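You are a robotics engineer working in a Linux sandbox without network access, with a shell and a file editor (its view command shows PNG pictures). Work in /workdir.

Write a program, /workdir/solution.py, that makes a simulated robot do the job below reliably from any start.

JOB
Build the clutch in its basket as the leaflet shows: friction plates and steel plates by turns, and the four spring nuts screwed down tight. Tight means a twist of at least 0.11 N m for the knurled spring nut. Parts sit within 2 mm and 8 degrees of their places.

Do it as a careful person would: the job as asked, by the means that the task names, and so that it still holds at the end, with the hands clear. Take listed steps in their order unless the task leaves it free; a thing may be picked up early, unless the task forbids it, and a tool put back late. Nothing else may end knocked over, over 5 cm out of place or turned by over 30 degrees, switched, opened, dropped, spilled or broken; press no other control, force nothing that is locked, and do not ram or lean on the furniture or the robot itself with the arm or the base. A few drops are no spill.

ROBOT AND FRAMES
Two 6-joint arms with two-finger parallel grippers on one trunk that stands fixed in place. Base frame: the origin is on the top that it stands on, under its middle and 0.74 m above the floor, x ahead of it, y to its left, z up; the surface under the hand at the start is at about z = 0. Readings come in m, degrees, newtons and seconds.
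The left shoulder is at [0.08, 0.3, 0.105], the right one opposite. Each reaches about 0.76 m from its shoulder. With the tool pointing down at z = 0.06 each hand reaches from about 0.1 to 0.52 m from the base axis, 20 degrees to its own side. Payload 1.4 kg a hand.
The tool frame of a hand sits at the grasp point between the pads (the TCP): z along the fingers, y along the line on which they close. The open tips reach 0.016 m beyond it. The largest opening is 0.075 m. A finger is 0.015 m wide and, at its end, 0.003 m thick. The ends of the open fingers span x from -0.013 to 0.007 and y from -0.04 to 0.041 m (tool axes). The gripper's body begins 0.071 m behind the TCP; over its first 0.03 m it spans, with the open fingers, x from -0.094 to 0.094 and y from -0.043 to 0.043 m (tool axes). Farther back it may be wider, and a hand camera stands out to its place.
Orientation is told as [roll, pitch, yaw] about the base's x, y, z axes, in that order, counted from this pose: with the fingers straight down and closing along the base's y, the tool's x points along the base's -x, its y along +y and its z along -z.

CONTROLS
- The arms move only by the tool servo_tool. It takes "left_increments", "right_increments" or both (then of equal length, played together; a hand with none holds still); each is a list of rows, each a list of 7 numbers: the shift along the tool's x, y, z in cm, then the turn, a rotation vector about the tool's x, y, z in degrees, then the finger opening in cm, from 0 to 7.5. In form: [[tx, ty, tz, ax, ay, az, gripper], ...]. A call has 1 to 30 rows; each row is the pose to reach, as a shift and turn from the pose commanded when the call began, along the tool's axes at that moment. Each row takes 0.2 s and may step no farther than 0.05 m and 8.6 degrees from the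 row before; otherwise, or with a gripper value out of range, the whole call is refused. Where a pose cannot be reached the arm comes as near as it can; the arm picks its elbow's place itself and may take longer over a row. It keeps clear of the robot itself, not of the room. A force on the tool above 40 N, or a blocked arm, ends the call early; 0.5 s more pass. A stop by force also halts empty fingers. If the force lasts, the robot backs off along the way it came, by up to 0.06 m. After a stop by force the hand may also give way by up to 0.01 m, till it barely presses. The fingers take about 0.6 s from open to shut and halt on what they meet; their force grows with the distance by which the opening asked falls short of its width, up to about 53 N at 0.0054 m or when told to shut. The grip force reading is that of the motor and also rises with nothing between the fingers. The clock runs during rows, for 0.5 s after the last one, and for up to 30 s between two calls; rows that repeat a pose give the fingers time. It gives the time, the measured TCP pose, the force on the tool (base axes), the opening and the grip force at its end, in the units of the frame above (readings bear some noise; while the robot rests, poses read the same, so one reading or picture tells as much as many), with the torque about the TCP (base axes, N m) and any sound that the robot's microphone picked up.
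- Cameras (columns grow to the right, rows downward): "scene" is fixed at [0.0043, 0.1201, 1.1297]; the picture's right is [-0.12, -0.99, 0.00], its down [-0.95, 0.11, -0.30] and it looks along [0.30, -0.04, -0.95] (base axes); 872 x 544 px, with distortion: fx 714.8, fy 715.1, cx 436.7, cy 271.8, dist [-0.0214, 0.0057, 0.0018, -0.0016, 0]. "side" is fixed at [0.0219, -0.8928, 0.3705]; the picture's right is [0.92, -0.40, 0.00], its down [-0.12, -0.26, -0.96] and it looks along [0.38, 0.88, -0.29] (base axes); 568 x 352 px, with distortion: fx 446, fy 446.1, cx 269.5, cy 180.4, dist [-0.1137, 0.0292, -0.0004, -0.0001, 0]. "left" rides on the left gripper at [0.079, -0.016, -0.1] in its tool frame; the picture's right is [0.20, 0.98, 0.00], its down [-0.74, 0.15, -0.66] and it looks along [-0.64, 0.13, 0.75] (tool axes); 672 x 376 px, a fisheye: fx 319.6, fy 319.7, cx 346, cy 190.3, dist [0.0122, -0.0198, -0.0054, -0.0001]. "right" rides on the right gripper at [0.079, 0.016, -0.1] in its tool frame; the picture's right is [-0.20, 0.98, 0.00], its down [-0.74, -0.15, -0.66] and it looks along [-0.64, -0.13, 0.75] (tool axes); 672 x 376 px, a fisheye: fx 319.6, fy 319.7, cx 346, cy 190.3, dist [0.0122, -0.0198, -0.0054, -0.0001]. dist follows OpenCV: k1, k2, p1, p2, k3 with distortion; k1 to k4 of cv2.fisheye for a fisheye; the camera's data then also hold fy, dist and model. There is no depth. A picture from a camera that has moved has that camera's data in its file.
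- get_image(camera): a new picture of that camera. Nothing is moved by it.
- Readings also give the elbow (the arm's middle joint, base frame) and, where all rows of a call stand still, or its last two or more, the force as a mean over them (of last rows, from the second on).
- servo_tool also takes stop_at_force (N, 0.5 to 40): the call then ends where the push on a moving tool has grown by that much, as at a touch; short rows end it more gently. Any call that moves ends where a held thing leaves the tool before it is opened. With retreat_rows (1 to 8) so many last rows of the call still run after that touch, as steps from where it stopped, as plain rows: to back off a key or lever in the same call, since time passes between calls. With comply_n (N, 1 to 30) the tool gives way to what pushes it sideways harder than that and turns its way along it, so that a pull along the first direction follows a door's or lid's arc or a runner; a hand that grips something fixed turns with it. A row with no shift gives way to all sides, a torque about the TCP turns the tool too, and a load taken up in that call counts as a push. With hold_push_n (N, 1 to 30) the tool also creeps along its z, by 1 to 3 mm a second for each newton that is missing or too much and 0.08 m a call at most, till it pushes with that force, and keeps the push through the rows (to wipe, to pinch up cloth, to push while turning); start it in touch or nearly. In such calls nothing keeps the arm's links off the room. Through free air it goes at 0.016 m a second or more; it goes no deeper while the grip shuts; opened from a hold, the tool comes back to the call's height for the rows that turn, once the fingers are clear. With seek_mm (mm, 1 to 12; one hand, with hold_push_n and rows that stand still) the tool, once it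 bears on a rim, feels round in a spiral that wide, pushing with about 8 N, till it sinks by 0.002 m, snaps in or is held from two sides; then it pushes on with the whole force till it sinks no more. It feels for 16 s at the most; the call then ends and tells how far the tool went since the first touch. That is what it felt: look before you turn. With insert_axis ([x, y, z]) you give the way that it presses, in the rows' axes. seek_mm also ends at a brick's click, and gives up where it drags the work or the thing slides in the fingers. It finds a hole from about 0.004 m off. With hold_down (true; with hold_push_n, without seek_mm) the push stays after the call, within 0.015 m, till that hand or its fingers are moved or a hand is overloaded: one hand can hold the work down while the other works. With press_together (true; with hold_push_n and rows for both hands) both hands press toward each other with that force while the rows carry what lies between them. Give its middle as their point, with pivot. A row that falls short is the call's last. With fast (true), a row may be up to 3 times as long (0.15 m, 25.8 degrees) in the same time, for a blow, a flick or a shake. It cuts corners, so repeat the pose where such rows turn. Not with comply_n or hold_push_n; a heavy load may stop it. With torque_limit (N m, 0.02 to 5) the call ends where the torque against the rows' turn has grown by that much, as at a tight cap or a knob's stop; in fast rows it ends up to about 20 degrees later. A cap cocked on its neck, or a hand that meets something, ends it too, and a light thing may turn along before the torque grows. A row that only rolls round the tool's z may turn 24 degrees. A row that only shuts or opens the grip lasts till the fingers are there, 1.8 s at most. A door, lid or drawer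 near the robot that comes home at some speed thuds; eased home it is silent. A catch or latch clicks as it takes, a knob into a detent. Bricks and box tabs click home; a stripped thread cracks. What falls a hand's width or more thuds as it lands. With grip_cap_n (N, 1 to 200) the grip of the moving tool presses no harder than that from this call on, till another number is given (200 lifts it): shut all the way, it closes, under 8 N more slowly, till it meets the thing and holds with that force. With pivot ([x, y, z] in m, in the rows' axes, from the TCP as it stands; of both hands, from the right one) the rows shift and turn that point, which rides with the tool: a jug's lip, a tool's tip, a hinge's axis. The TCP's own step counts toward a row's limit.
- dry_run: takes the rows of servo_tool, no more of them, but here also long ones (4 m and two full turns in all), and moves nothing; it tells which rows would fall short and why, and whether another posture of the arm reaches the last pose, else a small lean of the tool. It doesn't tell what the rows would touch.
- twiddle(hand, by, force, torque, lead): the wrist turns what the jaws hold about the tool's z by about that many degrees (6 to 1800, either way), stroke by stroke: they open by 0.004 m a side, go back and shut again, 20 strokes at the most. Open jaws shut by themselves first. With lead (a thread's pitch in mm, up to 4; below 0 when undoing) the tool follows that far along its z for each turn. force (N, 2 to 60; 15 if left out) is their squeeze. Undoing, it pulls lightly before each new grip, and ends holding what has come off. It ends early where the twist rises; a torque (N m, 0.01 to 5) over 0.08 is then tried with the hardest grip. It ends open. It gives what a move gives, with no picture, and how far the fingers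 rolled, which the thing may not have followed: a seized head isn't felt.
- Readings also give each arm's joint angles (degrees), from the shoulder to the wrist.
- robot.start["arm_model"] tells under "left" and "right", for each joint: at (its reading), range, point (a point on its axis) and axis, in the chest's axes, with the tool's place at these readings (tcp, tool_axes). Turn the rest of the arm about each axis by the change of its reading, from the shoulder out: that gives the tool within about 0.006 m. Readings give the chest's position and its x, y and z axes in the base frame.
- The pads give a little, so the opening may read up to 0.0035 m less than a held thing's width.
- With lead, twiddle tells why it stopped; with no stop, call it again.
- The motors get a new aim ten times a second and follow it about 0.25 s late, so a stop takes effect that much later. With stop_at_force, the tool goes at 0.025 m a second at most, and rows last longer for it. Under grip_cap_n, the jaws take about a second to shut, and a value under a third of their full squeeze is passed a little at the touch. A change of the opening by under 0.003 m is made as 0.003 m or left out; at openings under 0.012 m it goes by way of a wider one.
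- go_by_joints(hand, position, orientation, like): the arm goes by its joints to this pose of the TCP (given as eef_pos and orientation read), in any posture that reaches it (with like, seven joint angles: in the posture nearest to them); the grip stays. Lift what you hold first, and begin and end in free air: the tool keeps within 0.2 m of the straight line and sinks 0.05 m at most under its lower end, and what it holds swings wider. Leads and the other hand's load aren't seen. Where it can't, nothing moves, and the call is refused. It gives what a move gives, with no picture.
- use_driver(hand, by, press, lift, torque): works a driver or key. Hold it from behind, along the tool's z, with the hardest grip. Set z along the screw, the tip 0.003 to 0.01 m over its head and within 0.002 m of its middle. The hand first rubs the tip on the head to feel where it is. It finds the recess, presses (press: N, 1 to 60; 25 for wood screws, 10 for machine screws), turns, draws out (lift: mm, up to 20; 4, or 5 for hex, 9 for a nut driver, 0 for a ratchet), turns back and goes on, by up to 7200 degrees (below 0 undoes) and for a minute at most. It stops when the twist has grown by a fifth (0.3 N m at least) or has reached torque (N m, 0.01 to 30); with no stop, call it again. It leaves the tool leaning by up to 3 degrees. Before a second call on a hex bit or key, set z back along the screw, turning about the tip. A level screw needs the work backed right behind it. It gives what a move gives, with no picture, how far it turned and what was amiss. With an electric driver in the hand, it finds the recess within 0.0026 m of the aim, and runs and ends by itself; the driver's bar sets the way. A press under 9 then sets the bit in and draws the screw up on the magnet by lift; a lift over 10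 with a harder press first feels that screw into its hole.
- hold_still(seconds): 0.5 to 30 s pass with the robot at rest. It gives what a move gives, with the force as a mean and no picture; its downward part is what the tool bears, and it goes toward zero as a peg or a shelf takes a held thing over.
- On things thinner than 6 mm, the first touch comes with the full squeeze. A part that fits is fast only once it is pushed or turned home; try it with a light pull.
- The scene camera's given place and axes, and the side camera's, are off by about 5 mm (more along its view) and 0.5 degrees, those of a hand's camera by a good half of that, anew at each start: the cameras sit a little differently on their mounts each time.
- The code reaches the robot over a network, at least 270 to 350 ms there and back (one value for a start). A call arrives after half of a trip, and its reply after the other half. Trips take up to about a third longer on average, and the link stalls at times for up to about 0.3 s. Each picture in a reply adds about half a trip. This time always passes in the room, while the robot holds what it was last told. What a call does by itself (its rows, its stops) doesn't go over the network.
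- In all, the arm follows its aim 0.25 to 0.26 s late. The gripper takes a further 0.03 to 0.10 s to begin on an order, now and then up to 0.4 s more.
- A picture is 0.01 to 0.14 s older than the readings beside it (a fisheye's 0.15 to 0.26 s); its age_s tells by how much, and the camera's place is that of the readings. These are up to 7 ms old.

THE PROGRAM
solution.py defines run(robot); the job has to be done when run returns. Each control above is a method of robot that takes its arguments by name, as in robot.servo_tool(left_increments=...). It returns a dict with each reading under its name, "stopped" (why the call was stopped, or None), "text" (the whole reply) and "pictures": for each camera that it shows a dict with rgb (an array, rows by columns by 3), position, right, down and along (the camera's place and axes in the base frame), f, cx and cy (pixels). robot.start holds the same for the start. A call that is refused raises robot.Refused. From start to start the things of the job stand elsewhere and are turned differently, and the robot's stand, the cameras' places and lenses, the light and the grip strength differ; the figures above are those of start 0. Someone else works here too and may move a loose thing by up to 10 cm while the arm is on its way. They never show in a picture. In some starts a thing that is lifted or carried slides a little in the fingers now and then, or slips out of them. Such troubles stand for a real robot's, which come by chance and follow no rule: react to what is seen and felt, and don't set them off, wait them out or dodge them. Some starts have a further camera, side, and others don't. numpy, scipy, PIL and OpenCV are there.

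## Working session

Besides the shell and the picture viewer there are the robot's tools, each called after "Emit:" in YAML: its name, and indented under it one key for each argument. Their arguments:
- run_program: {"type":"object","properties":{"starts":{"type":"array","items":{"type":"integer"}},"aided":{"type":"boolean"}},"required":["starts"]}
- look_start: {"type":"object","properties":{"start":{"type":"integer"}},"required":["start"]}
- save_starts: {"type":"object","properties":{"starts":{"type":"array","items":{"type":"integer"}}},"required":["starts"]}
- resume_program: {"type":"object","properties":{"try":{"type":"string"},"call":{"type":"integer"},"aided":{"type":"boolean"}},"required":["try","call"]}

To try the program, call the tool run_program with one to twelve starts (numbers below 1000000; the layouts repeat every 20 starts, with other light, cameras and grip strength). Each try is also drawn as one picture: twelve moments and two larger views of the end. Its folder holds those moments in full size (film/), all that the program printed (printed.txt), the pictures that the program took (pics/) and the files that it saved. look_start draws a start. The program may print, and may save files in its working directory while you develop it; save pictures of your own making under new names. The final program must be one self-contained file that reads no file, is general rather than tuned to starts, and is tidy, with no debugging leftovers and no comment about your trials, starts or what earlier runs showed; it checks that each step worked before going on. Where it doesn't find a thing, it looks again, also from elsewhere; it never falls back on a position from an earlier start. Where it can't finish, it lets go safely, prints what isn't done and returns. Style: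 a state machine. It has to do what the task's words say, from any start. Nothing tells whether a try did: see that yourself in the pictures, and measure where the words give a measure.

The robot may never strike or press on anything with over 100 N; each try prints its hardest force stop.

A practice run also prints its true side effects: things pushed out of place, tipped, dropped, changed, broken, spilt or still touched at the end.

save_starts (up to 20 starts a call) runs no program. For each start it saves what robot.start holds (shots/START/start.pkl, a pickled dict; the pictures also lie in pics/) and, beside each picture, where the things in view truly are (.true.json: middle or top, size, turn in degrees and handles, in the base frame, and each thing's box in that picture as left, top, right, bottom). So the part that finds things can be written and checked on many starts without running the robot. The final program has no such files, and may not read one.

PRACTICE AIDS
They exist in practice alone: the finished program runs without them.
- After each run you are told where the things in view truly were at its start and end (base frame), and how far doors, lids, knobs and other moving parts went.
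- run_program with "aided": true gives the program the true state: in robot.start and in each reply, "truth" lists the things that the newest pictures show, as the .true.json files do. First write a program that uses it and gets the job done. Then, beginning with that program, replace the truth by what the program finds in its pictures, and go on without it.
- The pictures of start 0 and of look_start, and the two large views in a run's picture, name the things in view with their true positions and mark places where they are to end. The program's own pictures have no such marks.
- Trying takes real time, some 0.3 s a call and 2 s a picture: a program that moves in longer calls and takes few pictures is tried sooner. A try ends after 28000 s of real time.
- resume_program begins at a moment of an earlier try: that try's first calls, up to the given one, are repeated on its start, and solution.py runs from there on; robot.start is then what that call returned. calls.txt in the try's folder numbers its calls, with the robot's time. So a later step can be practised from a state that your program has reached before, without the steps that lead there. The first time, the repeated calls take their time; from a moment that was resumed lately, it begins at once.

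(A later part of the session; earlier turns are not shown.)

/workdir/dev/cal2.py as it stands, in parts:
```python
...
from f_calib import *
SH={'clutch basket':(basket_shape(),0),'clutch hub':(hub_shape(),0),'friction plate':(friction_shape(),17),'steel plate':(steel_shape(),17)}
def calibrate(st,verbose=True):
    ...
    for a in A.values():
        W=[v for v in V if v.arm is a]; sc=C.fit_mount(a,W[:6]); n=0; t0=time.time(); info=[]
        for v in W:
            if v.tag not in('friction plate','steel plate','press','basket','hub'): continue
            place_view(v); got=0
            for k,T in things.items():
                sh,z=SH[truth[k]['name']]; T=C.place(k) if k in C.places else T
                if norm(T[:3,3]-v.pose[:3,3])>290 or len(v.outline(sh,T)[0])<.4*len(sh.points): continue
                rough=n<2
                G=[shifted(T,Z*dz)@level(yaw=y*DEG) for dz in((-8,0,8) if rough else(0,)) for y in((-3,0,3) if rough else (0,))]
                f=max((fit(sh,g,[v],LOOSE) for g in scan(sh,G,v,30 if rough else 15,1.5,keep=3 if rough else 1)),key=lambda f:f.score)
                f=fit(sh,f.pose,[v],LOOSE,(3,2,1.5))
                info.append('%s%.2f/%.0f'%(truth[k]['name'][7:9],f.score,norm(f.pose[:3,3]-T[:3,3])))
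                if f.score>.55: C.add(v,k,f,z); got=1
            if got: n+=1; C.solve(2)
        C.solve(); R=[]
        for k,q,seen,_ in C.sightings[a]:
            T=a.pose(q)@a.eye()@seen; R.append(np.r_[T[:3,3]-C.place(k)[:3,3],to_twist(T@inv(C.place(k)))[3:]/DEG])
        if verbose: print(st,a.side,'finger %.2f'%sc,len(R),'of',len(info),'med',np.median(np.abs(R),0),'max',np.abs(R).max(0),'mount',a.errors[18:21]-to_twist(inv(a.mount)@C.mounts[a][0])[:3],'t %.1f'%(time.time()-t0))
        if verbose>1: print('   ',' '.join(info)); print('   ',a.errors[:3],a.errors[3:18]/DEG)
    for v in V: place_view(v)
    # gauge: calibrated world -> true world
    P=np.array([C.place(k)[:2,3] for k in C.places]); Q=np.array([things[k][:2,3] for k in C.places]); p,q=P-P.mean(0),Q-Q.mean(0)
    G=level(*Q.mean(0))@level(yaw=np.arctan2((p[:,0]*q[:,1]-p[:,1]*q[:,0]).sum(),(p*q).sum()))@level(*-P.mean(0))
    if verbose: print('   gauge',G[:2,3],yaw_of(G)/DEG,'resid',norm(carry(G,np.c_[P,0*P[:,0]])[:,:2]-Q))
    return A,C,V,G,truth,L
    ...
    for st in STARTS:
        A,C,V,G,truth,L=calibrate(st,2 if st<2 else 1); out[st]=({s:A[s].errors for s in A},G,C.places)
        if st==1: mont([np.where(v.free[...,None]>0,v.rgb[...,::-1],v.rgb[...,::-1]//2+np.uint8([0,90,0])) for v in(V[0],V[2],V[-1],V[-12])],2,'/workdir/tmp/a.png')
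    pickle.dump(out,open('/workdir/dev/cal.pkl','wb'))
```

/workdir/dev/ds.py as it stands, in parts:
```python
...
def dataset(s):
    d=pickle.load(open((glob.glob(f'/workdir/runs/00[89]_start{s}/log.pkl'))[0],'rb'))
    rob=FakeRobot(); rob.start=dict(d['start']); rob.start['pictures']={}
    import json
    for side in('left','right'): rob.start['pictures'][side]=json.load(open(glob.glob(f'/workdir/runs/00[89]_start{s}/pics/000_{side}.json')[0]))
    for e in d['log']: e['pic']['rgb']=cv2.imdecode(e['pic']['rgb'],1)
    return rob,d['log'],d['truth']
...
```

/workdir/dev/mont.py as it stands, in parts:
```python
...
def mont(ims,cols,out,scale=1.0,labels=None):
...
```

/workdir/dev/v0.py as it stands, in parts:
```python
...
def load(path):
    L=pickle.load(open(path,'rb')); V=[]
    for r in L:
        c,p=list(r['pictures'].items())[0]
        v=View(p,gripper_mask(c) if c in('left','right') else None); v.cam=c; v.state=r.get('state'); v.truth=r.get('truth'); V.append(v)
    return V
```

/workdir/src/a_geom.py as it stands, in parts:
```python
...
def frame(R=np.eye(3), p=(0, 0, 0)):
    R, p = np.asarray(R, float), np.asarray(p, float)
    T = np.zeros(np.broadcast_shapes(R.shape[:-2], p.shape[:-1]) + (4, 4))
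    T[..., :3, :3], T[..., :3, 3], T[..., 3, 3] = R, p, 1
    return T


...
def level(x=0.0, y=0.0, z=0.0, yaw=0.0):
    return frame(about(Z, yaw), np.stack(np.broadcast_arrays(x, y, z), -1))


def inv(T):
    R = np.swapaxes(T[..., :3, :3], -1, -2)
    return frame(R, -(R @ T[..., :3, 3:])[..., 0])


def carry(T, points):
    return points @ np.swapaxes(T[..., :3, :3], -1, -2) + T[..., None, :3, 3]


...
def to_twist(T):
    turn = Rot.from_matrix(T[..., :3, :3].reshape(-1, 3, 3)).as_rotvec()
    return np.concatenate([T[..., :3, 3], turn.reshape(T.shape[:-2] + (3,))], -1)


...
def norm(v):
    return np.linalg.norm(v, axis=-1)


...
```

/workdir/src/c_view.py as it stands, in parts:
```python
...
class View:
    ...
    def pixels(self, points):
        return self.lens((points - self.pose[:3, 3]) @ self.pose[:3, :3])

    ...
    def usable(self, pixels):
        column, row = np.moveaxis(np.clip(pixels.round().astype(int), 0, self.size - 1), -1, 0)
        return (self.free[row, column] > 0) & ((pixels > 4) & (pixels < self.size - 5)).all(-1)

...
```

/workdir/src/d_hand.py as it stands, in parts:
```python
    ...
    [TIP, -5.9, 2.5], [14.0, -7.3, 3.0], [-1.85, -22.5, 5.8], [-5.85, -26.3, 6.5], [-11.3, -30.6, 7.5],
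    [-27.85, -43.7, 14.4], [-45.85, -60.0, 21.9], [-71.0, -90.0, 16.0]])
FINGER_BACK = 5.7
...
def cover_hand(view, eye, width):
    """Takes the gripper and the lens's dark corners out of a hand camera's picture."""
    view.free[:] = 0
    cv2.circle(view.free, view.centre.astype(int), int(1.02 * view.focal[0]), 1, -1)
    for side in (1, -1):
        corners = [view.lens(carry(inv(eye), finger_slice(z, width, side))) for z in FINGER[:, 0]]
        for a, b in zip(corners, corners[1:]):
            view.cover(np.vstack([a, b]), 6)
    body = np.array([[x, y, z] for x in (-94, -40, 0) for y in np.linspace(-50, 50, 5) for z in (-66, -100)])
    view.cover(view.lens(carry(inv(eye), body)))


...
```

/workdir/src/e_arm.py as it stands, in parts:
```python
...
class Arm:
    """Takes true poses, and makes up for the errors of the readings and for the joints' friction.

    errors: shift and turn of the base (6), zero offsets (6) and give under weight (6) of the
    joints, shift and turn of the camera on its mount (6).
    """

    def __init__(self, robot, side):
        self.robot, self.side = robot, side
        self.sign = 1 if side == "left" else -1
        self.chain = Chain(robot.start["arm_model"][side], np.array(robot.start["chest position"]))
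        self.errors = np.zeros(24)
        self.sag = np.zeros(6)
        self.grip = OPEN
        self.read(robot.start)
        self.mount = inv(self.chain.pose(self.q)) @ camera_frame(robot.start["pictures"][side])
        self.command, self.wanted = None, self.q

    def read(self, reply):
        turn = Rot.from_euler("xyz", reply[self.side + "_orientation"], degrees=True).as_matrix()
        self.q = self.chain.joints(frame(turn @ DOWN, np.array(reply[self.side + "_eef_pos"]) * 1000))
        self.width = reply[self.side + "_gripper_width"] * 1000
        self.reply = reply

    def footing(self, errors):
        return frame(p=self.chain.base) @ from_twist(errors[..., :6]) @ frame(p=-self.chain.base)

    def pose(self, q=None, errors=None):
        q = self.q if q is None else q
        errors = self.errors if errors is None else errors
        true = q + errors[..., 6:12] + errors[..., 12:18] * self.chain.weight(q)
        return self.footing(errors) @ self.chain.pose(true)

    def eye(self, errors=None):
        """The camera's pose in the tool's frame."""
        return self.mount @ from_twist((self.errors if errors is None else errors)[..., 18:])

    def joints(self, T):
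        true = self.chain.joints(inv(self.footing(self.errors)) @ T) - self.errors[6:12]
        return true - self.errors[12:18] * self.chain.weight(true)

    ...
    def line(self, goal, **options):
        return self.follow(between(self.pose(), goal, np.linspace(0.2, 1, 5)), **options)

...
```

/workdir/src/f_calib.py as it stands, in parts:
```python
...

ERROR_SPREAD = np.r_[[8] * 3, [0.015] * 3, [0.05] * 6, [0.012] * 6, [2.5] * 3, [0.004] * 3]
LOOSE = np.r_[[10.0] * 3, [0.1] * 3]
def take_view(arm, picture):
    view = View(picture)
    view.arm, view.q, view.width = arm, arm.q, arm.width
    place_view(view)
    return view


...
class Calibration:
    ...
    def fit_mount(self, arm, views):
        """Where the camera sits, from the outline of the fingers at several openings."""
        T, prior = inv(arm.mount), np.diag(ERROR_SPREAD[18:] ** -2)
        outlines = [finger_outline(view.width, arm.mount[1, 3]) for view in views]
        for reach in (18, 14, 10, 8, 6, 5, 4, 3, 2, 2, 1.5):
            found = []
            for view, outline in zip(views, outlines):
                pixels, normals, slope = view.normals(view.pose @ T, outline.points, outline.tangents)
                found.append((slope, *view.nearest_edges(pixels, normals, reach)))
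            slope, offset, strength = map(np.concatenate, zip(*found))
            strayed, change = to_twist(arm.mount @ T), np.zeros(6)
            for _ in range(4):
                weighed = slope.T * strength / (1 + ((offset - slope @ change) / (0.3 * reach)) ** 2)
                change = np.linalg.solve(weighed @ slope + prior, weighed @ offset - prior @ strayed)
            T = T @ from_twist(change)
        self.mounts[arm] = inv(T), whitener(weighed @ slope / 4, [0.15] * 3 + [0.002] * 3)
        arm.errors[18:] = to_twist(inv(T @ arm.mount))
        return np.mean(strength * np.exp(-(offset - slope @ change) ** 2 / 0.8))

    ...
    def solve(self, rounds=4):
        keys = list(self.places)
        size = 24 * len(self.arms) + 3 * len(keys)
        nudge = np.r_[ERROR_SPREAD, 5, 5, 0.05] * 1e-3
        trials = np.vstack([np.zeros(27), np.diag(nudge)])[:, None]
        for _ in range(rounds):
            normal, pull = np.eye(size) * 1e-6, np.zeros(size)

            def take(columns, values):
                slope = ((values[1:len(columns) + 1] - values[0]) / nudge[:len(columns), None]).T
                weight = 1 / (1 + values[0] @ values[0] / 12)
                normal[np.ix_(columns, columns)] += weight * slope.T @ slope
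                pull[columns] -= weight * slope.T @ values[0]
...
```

View /workdir/tmp/a.png

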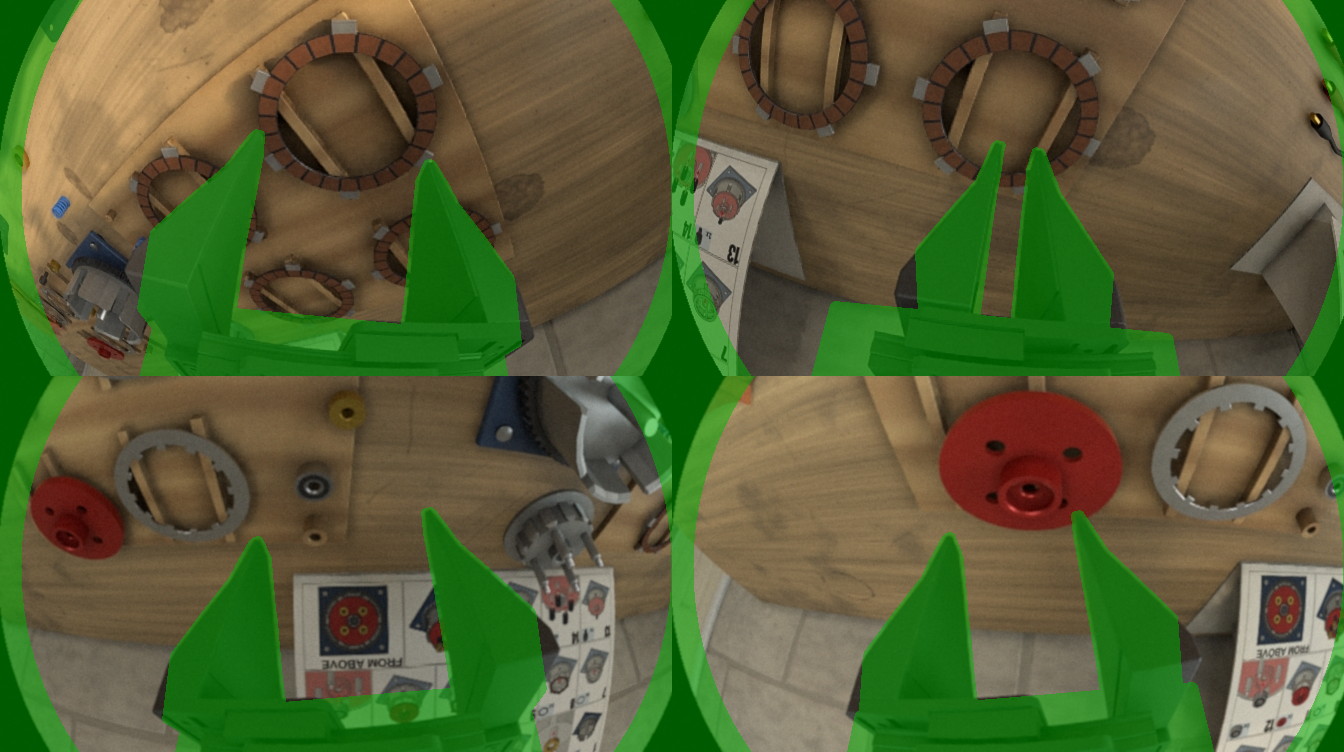

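```bash
cd /workdir/src; python3 - <<'EOF'
t=open('d_hand.py').read()
t=t.replace("[-45.85, -60.0, 21.9], [-71.0, -90.0, 16.0]]","[-45.85, -60.0, 21.9], [-54.0, -70.0, 27.0], [-71.0, -90.0, 22.0]]").replace("for z in (-66, -100)","for z in (-63, -100)")
open('d_hand.py','w').write(t)
t=open('e_arm.py').read()
t=t.replace("""    errors: shift and turn of the base (6), zero offsets (6) and give under weight (6) of the
    joints, shift and turn of the camera on its mount (6).""","""    errors: shift and turn of the base (6), zero offsets (6) and give under weight (6) of the
    joints, shift of the fingers (3), shift and turn of the camera on its mount (6).""")
t=t.replace("np.zeros(24)","np.zeros(27)").replace("self.footing(errors) @ self.chain.pose(true)","self.footing(errors) @ self.chain.pose(true) @ frame(p=errors[..., 18:21])").replace("[..., 18:])","[..., 21:])")
t=t.replace("true = self.chain.joints(inv(self.footing(self.errors)) @ T) - self.errors[6:12]","true = self.chain.joints(inv(self.footing(self.errors)) @ T @ frame(p=-self.errors[18:21])) - self.errors[6:12]")
open('e_arm.py','w').write(t)
t=open('f_calib.py').read()
t=t.replace("[0.012] * 6, [2.5] * 3","[0.012] * 6, [1.5] * 3, [2.5] * 3").replace("ERROR_SPREAD[18:]","ERROR_SPREAD[21:]").replace("arm.errors[18:]","arm.errors[21:]").replace("24","27").replace("np.zeros(27), np.diag","np.zeros(30), np.diag")
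open('f_calib.py','w').write(t)
t=open('../dev/cal2.py').read()
t=t.replace("a.errors[18:21]-to_twist(inv(a.mount)@C.mounts[a][0])[:3]","a.errors[18:21]").replace("rough=n<2","rough=n<2 or k not in [s[0] for s in C.sightings[a]]").replace("f.score>.55","f.score>.42").replace("2 if st<2 else 1","1")
open('../dev/cal2.py','w').write(t)
EOF
cd ../dev; python3 cal2.py | cut -c1-170
cat > /workdir/tmp/t.py <<'EOF'
import sys; sys.path.insert(0,'/workdir/dev')
from ds import *
from f_calib import *
CAL=pickle.load(open('/workdir/dev/cal.pkl','rb'))
def views(st):
    rob,L,truth=dataset(st); A={s:Arm(rob,s) for s in('left','right')}; V=[]
    for s in A: A[s].errors=CAL[st][0][s]
    for e in L[1:]:
        a=A[e['side']]; a.q=e['q']; a.width=e['width']; v=take_view(a,e['pic']); v.tag=e['tag']; V.append(v)
    return V,truth,L
ims=[]
V,truth,L=views(4); P=CAL[4][2]
for name,org in(('friction plate',[3,5,7,9]),('steel plate',[4,6,8])):
    pl=np.array([P[k][:2] for k in org]); o=pl[1 if name[0]=='f' else 0]; far=pl[3 if name[0]=='f' else 2]; F=level(*o,9,np.arctan2(*(far-o)[::-1]))
    xs=np.arange(250,-110,-.5); ys=np.arange(260,-160,-.5) if name[0]=='f' else np.arange(160,-260,-.5)
    G=np.stack(np.meshgrid(xs,ys,0,indexing='ij'),-1)[:,:,0]; W=carry(F,G.reshape(-1,3)); best=np.full(len(W),1e9); im=np.zeros((len(W),3),np.uint8)
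    for v in V:
        uv=v.pixels(W); d=norm(W-v.pose[:3,3])**2/v.pose[2,3]*(1+2*norm((W-v.pose[:3,3])[:,:2])/v.pose[2,3]); ok=v.usable(uv)&(d<best); best[ok]=d[ok]
        im[ok]=cv2.remap(v.rgb,uv.reshape(len(xs),-1,2).astype(np.float32),None,1).reshape(-1,3)[ok]
    im=(255*(im.reshape(len(xs),-1,3)[...,::-1]/255.)**.8).astype(np.uint8).copy()
    for x in range(-100,251,50): i=np.argmin(abs(xs-x)); cv2.line(im,(0,i),(14,i),(0,0,255)); cv2.putText(im,str(x),(16,i+4),0,.4,(0,0,255))
    for y in range(-250,251,50):
        if ys.min()<y<ys.max(): i=np.argmin(abs(ys-y)); cv2.line(im,(i,0),(i,14),(0,0,255)); cv2.putText(im,str(y),(i-8,26),0,.4,(0,0,255))
    ims.append(im)
mont(ims,2,'/workdir/tmp/a.png')
EOF
python3 /workdir/tmp/t.py
```

```text
0 left finger 0.80 15 of 15 med [0.35 0.1  0.18 0.11 0.14 0.05] max [1.62 0.62 1.04 0.29 0.29 0.21] mount [ 1.09  0.22 -0.51] t 2.6
0 right finger 0.80 11 of 11 med [0.17 0.29 0.21 0.14 0.09 0.07] max [1.39 1.67 0.95 0.39 0.51 0.31] mount [ 0.54  0.01 -1.56] t 1.8
   gauge [-10.69  -2.04] 0.6374342670411001 resid [0.39 1.12 0.65 0.86 1.2  1.39 0.3  0.82 1.08]
1 left finger 0.76 15 of 15 med [0.15 0.23 0.25 0.18 0.11 0.15] max [2.06 0.74 1.05 0.66 1.19 1.12] mount [ 1.27  0.14 -0.53] t 2.6
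1 right finger 0.77 10 of 10 med [0.13 0.11 0.22 0.11 0.08 0.08] max [1.03 0.71 0.42 0.38 0.34 0.48] mount [ 0.17  0.13 -1.46] t 1.7
   gauge [-1.8   0.87] -1.745479108882293 resid [1.46 1.63 0.83 0.78 0.94 0.24 2.2  1.72 1.4 ]
2 left finger 0.79 14 of 14 med [0.11 0.11 0.2  0.13 0.13 0.08] max [1.76 0.82 2.82 0.41 1.24 0.28] mount [ 0.98  0.06 -0.81] t 2.4
2 right finger 0.84 11 of 11 med [0.35 0.14 0.16 0.1  0.1  0.05] max [1.32 1.99 1.32 0.42 0.46 0.32] mount [ 0.61  0.01 -1.15] t 2.0
   gauge [7.03 3.08] -0.9126154692001861 resid [0.29 0.78 0.44 0.9  0.93 0.49 0.42 0.8  1.15]
3 left finger 0.73 16 of 16 med [0.42 0.2  0.24 0.17 0.1  0.17] max [2.42 1.19 1.78 0.76 0.51 0.56] mount [ 1.37  0.03 -0.97] t 2.5
3 right finger 0.73 9 of 11 med [0.09 0.12 0.24 0.14 0.17 0.07] max [1.13 1.45 0.53 0.36 0.42 0.32] mount [ 0.28  0.13 -0.6 ] t 2.1
   gauge [-4.65  0.13] 0.7761695567906507 resid [0.98 1.84 1.35 1.08 0.62 0.34 0.83 1.15 2.86]
4 left finger 0.80 15 of 15 med [0.15 0.17 0.16 0.11 0.08 0.09] max [2.38 0.63 2.43 0.6  0.54 0.31] mount [ 1.07  0.19 -0.36] t 2.5
4 right finger 0.75 11 of 11 med [0.15 0.19 0.22 0.04 0.09 0.04] max [1.24 0.85 0.81 0.23 0.24 0.28] mount [ 0.5   0.03 -1.51] t 1.8
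   gauge [-0.53  0.74] -1.4511018045255084 resid [0.86 1.08 0.53 0.6  1.1  0.86 0.74 0.67 1.15]
7 left finger 0.80 15 of 15 med [0.25 0.16 0.28 0.16 0.11 0.18] max [1.42 0.91 1.67 0.48 0.98 0.32] mount [ 1.    0.34 -0.46] t 2.4
7 right finger 0.80 11 of 11 med [0.11 0.31 0.16 0.07 0.12 0.07] max [0.79 0.87 0.79 0.28 0.27 0.46] mount [ 0.36  0.2  -0.58] t 2.1
   gauge [1.1  1.97] 0.37074091801374137 resid [0.79 1.55 0.44 0.76 1.28 0.25 0.94 1.14 2.32]
10 left finger 0.72 15 of 15 med [0.24 0.25 0.28 0.15 0.09 0.13] max [1.57 0.9  0.94 0.57 0.41 0.24] mount [ 1.09  0.22 -0.43] t 3.1
10 right finger 0.74 11 of 11 med [0.22 0.39 0.27 0.1  0.06 0.09] max [1.13 1.31 0.94 0.24 0.61 0.33] mount [ 0.15  0.2  -0.73] t 2.0
   gauge [ 5.68 -3.74] 0.6213348032507631 resid [1.12 1.48 1.02 1.   1.27 0.29 0.62 1.64 1.95]
12 left finger 0.85 14 of 14 med [0.19 0.22 0.35 0.15 0.09 0.2 ] max [2.72 0.62 2.05 0.58 0.69 0.58] mount [ 1.32  0.26 -0.36] t 2.9
12 right finger 0.85 11 of 11 med [0.15 0.3  0.16 0.13 0.14 0.08] max [1.01 1.55 1.42 0.23 0.5  0.31] mount [ 0.35  0.19 -0.5 ] t 2.1
   gauge [1.38 1.29] 0.27931920318474945 resid [1.86 2.32 1.52 1.56 0.68 0.3  1.34 1.62 3.41]
13 left finger 0.79 15 of 15 med [0.32 0.12 0.24 0.24 0.1  0.1 ] max [7.46 2.77 6.65 1.58 0.93 0.51] mount [ 0.95  0.28 -0.21] t 2.8
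13 right finger 0.81 11 of 11 med [0.17 0.41 0.25 0.13 0.09 0.08] max [1.54 1.2  0.52 0.2  0.47 0.41] mount [ 0.44 -0.17 -0.81] t 2.1
   gauge [-1.92 -0.96] 0.8796815300193326 resid [0.76 0.92 0.62 1.41 0.77 0.85 0.19 0.68 1.39]
14 left finger 0.75 16 of 16 med [0.32 0.13 0.26 0.17 0.15 0.13] max [2.44 1.01 1.75 0.59 0.69 0.36] mount [ 1.13  0.13 -0.98] t 2.7
14 right finger 0.80 11 of 11 med [0.13 0.36 0.13 0.1  0.08 0.05] max [1.3  1.1  1.04 0.25 0.24 0.27] mount [ 0.19  0.19 -0.92] t 2.0
   gauge [-4.49 -0.83] 0.1235015435951706 resid [1.49 1.77 0.82 1.06 0.97 0.26 0.88 1.35 1.97]
17 left finger 0.81 15 of 15 med [0.15 0.16 0.16 0.15 0.06 0.12] max [2.39 0.95 1.62 0.43 0.19 0.57] mount [ 1.01  0.46 -0.04] t 2.8
17 right finger 0.82 10 of 12 med [0.14 0.26 0.28 0.15 0.11 0.12] max [2.27 1.46 0.78 0.27 0.81 0.34] mount [ 0.43 -0.09 -0.5 ] t 2.2
   gauge [14.84 -0.72] -0.3218786279660826 resid [1.61 1.54 0.98 1.34 0.31 0.62 0.49 1.49 2.42]
```

```bash
cd /workdir; ls; ls src dev tmp runs; wc -l src/*.py dev/*.py; cat src/a_geom.py src/b_shape.py
```

```text
dev
pics
runs
shots
solution.py
src
start0
tmp
dev:
build.py
cal.pkl
cal1.py
cal2.py
ds.py
fing0.py
fing1.py
fing2.pkl
fing2.py
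geo1.py
geo2.py
geofit.py
kin.py
lib0.py
mont.py
obs1.py
obs_003_start0.pkl
obs_004_start5.pkl
obs_005_start5.pkl
par.pkl
shapes0.py
v0.py
x1.py
x2.py
x3.py
x4.py

runs:
002_start13
003_start0
004_start5
005_start5
006_start0
006_start1
006_start5
007_start5
008_start13
009_start0
009_start1
009_start10
009_start12
009_start14
009_start17
009_start2
009_start3
009_start4
009_start6
009_start7
009_start9
010_start6

src:
a_geom.py
b_shape.py
c_view.py
d_hand.py
d_kin.py
e_arm.py
f_calib.py

tmp:
a.png
all.txt
kin.py
m0.png
m1.png
m2.png
m3.png
m4.png
mont.py
t.py
   84 src/a_geom.py
  200 src/b_shape.py
  153 src/c_view.py
   59 src/d_hand.py
   66 src/d_kin.py
  114 src/e_arm.py
  100 src/f_calib.py
    9 dev/build.py
   39 dev/cal1.py
   40 dev/cal2.py
   24 dev/ds.py
   20 dev/fing0.py
   54 dev/fing1.py
   43 dev/fing2.py
   16 dev/geo1.py
   30 dev/geo2.py
   49 dev/geofit.py
   38 dev/kin.py
   37 dev/lib0.py
   14 dev/mont.py
   23 dev/obs1.py
   61 dev/shapes0.py
  136 dev/v0.py
   23 dev/x1.py
   25 dev/x2.py
   44 dev/x3.py
   24 dev/x4.py
 1525 total
import cv2
import numpy as np
from scipy.spatial.transform import Rotation as Rot

DEG = np.pi / 180
X, Y, Z = np.eye(3)
DOWN = np.diag([-1.0, 1.0, -1.0])  # the tool's axes with the fingers straight down


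# ---------------------------------------------------------------- geometry
# Lengths are in mm, angles in radians, poses are 4 x 4 matrices or stacks of them.

def frame(R=np.eye(3), p=(0, 0, 0)):
    R, p = np.asarray(R, float), np.asarray(p, float)
    T = np.zeros(np.broadcast_shapes(R.shape[:-2], p.shape[:-1]) + (4, 4))
    T[..., :3, :3], T[..., :3, 3], T[..., 3, 3] = R, p, 1
    return T


def rotation(vector):
    vector = np.asarray(vector, float)
    return Rot.from_rotvec(vector.reshape(-1, 3)).as_matrix().reshape(vector.shape + (3,))


def about(axis, angle):
    return rotation(np.asarray(angle, float)[..., None] * axis)


def level(x=0.0, y=0.0, z=0.0, yaw=0.0):
    return frame(about(Z, yaw), np.stack(np.broadcast_arrays(x, y, z), -1))


def inv(T):
    R = np.swapaxes(T[..., :3, :3], -1, -2)
    return frame(R, -(R @ T[..., :3, 3:])[..., 0])


def carry(T, points):
    return points @ np.swapaxes(T[..., :3, :3], -1, -2) + T[..., None, :3, 3]


def from_twist(d):
    return frame(rotation(d[..., 3:]), d[..., :3])


def to_twist(T):
    turn = Rot.from_matrix(T[..., :3, :3].reshape(-1, 3, 3)).as_rotvec()
    return np.concatenate([T[..., :3, 3], turn.reshape(T.shape[:-2] + (3,))], -1)


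def shifted(T, by):
    return frame(p=by) @ T


def between(A, B, share):
    """Poses on the straight way from A to B."""
    return A @ from_twist(np.asarray(share, float)[..., None] * to_twist(inv(A) @ B))


def norm(v):
    return np.linalg.norm(v, axis=-1)


def unit(v):
    return v / (norm(v)[..., None] + 1e-12)


def wrap(angle, period=2 * np.pi):
    return (angle + period / 2) % period - period / 2


def yaw_of(T):
    return np.arctan2(T[..., 1, 0] - T[..., 0, 1], T[..., 0, 0] + T[..., 1, 1])


def tilt_of(T):
    return np.arccos(np.clip(T[..., 2, 2], -1, 1))


def tipped(axis):
    """The shortest rotation that takes z to this axis."""
    normal = np.cross(Z, axis)
    normal = np.where(norm(normal)[..., None] < 1e-9, X, unit(normal))
    return rotation(normal * np.arccos(np.clip(unit(axis)[..., 2:], -1, 1)))
from a_geom import *


# ---------------------------------------------------------------- shapes

class Shape:
    """A thing's edges, to look for in pictures, and its solids, which hide and obstruct."""

    def __init__(self):
        self.points, self.tangents = np.zeros((0, 3)), np.zeros((0, 3))
        self.walls, self.blocks = [], []
        self.tubes = np.zeros((0, 10))

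    def add(self, points, tangents):
        self.points = np.vstack([self.points, points])
        self.tangents = np.vstack([self.tangents, unit(np.broadcast_to(tangents, points.shape))])

    def line(self, a, b, count, turn=0.0):
        a, b = np.array([a, b], float) @ about(Z, turn * DEG).T
        self.add(a + (b - a) * (np.arange(count)[:, None] + 0.5) / count, b - a)

    def ring(self, radius, z, count, centre=(0, 0), span=(0, 360)):
        R = about(Z, (span[0] + (span[1] - span[0]) * (np.arange(count) + 0.5) / count) * DEG)
        self.add(R[..., 0] * radius + [*centre, z], R[..., 1])

    def wall(self, radius, low, high, count, centre=(0, 0)):
        """The outline of an upright cylinder, which depends on the viewpoint."""
        self.walls.append((radius, low, high, count, np.array(centre, float)))

    def tube(self, inner, outer, low, high, centre=(0, 0), teeth=(0, 0, 0)):
        """teeth: their number, the angle of the first and their half width (below 0 for gaps)."""
        self.tubes = np.vstack([self.tubes, [*centre, inner, outer, low, high, teeth[0], teeth[1] * DEG, teeth[2], 0]])

    def block(self, middle, half):
        self.blocks.append((np.array(middle, float), np.array(half, float)))

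    def edges(self, eye):
        points, tangents = [self.points], [self.tangents]
        for radius, low, high, count, centre in self.walls:
            way = eye[:2] - centre
            if norm(way) > radius * 1.2:
                for sign in (1, -1):
                    angle = np.arctan2(way[1], way[0]) + sign * np.arccos(radius / norm(way))
                    foot = np.r_[centre + radius * np.array([np.cos(angle), np.sin(angle)]), low]
                    points.append(foot + Z * (high - low) * (np.arange(count)[:, None] + 0.5) / count)
                    tangents.append(np.tile(Z, (count, 1)))
        return np.vstack(points), np.vstack(tangents)

    @staticmethod
    def off_teeth(tube, x, y):
        count, first, half = tube[6:9]
        aside = np.hypot(x, y) * np.abs(np.sin(wrap(np.arctan2(y, x) - first, 2 * np.pi / count)))
        return np.sign(half) * aside - half

    def hides(self, points, eye, skin=0.3):
        hidden = np.zeros(len(points), bool)
        way = eye - points
        flat = (way[:, :2] ** 2).sum(1) + 1e-9
        for tube in self.tubes:
            start = points[:, :2] - tube[:2]
            nearest = -(start * way[:, :2]).sum(1) / flat
            miss = ((start + nearest[:, None] * way[:, :2]) ** 2).sum(1)
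            inner, outer = (np.sqrt(np.maximum(r ** 2 - miss, 0) / flat)
                            for r in (tube[2] + skin * (tube[2] > 0), tube[3] - skin))
            ends = np.sort((tube[4:6, None] + [[skin], [-skin]] - points[:, 2]) / (way[:, 2] + 1e-9), 0)
            low = np.maximum(np.maximum(ends[0], 0), nearest - outer)
            high = np.minimum(np.minimum(ends[1], 1), nearest + outer)
            for enter, leave in ((low, np.minimum(high, nearest - inner)), (np.maximum(low, nearest + inner), high)):
                hit = leave > enter
                if tube[6] and hit.any():
                    at = start[hit] + np.linspace(enter[hit], leave[hit], 4)[..., None] * way[hit, :2]
                    hit[hit] = (self.off_teeth(tube, at[..., 0], at[..., 1]) < -skin).any(0)
                hidden |= hit
        return hidden

    def distance(self, points):
        """How far points lie outside the solids; below 0 inside."""
        def join(*gaps):
            return np.sqrt(sum(np.maximum(gap, 0) ** 2 for gap in gaps)) + np.minimum(np.maximum.reduce(gaps), 0)

        least = np.full(points.shape[:-1], np.inf)
        for tube in self.tubes:
            x, y = points[..., 0] - tube[0], points[..., 1] - tube[1]
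            radius = np.hypot(x, y)
            gaps = [np.maximum(radius - tube[3], tube[2] - radius) if tube[2] else radius - tube[3],
                    np.maximum(points[..., 2] - tube[5], tube[4] - points[..., 2])]
            if tube[6]:
                gaps.append(self.off_teeth(tube, x, y))
            least = np.minimum(least, join(*gaps))
        for middle, half in self.blocks:
            least = np.minimum(least, join(*np.moveaxis(np.abs(points - middle) - half, -1, 0)))
        return least


def around(radius, first, count):
    return about(Z, (first + np.arange(count) * 360 / count) * DEG)[:, :2, 0] * radius


POSTS = around(29.05, 45, 4)


def basket_shape():
    s = Shape()
    for turn in range(0, 360, 90):
        s.line((75, -75, 8.5), (75, 75, 8.5), 24, turn)
    for bolt in around(84.85, 45, 4):
        s.ring(5.95, 12.9, 10, bolt)
        s.tube(0, 6, 0, 13, bolt)
    s.ring(61.05, 27.1, 60)
    for turn in range(0, 360, 60):
        for radius, z, gap in ((61.1, 70, 9.1), (58, 70, 9.1), (54.95, 66.9, 7.4), (54.95, 32, 7.4)):
            end, slot = np.arcsin(np.array([gap, 7.4]) / radius) / DEG
            angles = np.array([end, 20 + slot / 3, 40 - slot / 3, 60 - end])
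            corners = about(Z, angles * DEG)[..., 0] * radius + Z * z
            for a, b in zip(corners, corners[1:]):
                s.line(a, b, 4, turn)
        for y in (-7.4, 7.4):
            for x in (60.65, 54.45):
                s.line((x, y, 34), (x, y, 65), 8, turn)
    s.wall(8.5, 32, 66, 10)
    s.ring(6.5, 69, 16)
    s.ring(8.5, 32, 16)
    s.block((0, 0, 5), (75, 75, 5))
    s.tube(0, 61.05, 0, 32)
    s.tube(0, 68, 14, 24)
    s.tube(55.2, 60.8, 0, 66.9, teeth=(6, 0, -7.6))
    s.tube(58, 60.8, 66, 70, teeth=(6, 0, -9.1))
    s.tube(0, 8.5, 0, 66)
    s.tube(0, 6.5, 65, 69)
    return s


def hub_shape():
    s = Shape()
    s.ring(53, 4.4, 80)
    for turn in range(15, 360, 30):
        for y in (-5.7, 5.7):
            s.line((40.95, y, 5.4), (40.95, y, 20), 5, turn)
        s.line((40.95, -5.7, 4.4), (40.95, 5.7, 4.4), 3, turn)
        s.ring(37.65, 25.4, 3, span=(turn + 9, turn + 21))
    s.ring(13, 36.2, 30)
    s.ring(8.7, 36.2, 24)
    s.ring(13, 25.4, 24)
    s.wall(13, 25.4, 36.2, 3)
    for post in POSTS:
        s.wall(4.94, 25.4, 55, 10, post)
        s.ring(4.94, 56.5, 10, post)
        s.ring(4.94, 25.4, 10, post)
        s.wall(2.55, 56.5, 62, 4, post)
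        s.ring(1.55, 64, 6, post)
        s.tube(0, 4.94, 25, 56.5, post)
        s.tube(0, 2.55, 56, 63, post)
    s.tube(0, 53, 0, 4.4)
    s.tube(0, 37.65, 0, 25.4)
    s.tube(37, 40.95, 0, 21, teeth=(12, 15, 5.7))
    s.tube(8.7, 13, 25, 36.2)
    return s


def friction_shape():
    s = Shape()
    for turn in range(0, 360, 60):
        s.ring(53.3, 3, 14, span=(turn + 8, turn + 52))
        s.line((60, -6.5, 3), (60, 6.5, 3), 4, turn)
        for y in (-6.5, 6.5):
            s.line((52.3, y, 3), (60, y, 3), 3, turn)
    s.ring(42.3, 3, 80)
    s.tube(42.3, 53.3, 0, 3)
    s.tube(53, 60, 0, 3, teeth=(6, 0, 6.5))
    return s


def steel_shape():
    s = Shape()
    s.ring(53, 2, 100)
    for turn in range(0, 360, 30):
        s.ring(41.9, 2, 5, span=(turn + 7, turn + 23))
        s.line((38.35, -3.35, 2), (38.35, 3.35, 2), 3, turn)
        for y in (-3.35, 3.35):
            s.line((41.4, y, 2), (38.85, y, 2), 2, turn)
    s.tube(41.9, 53, 0, 2)
    s.tube(38.35, 42, 0, 2, teeth=(12, 0, 3.35))
    return s


def pressure_shape():
    s = Shape()
    s.ring(53, 7.9, 100)
    s.ring(53, 0, 100)
    s.ring(17.6, 24, 30)
    s.ring(14.3, 24, 30)
    s.ring(17.6, 7.9, 30)
    s.ring(14.3, 16, 24)
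    s.wall(17.6, 7.9, 24, 5)
    for post in POSTS:
        s.ring(5.5, 7.9, 14, post)
    s.tube(0, 53, 0, 7.9)
    s.tube(14.3, 17.6, 7, 24)
    s.tube(0, 17.6, 7, 16)
    return s
```

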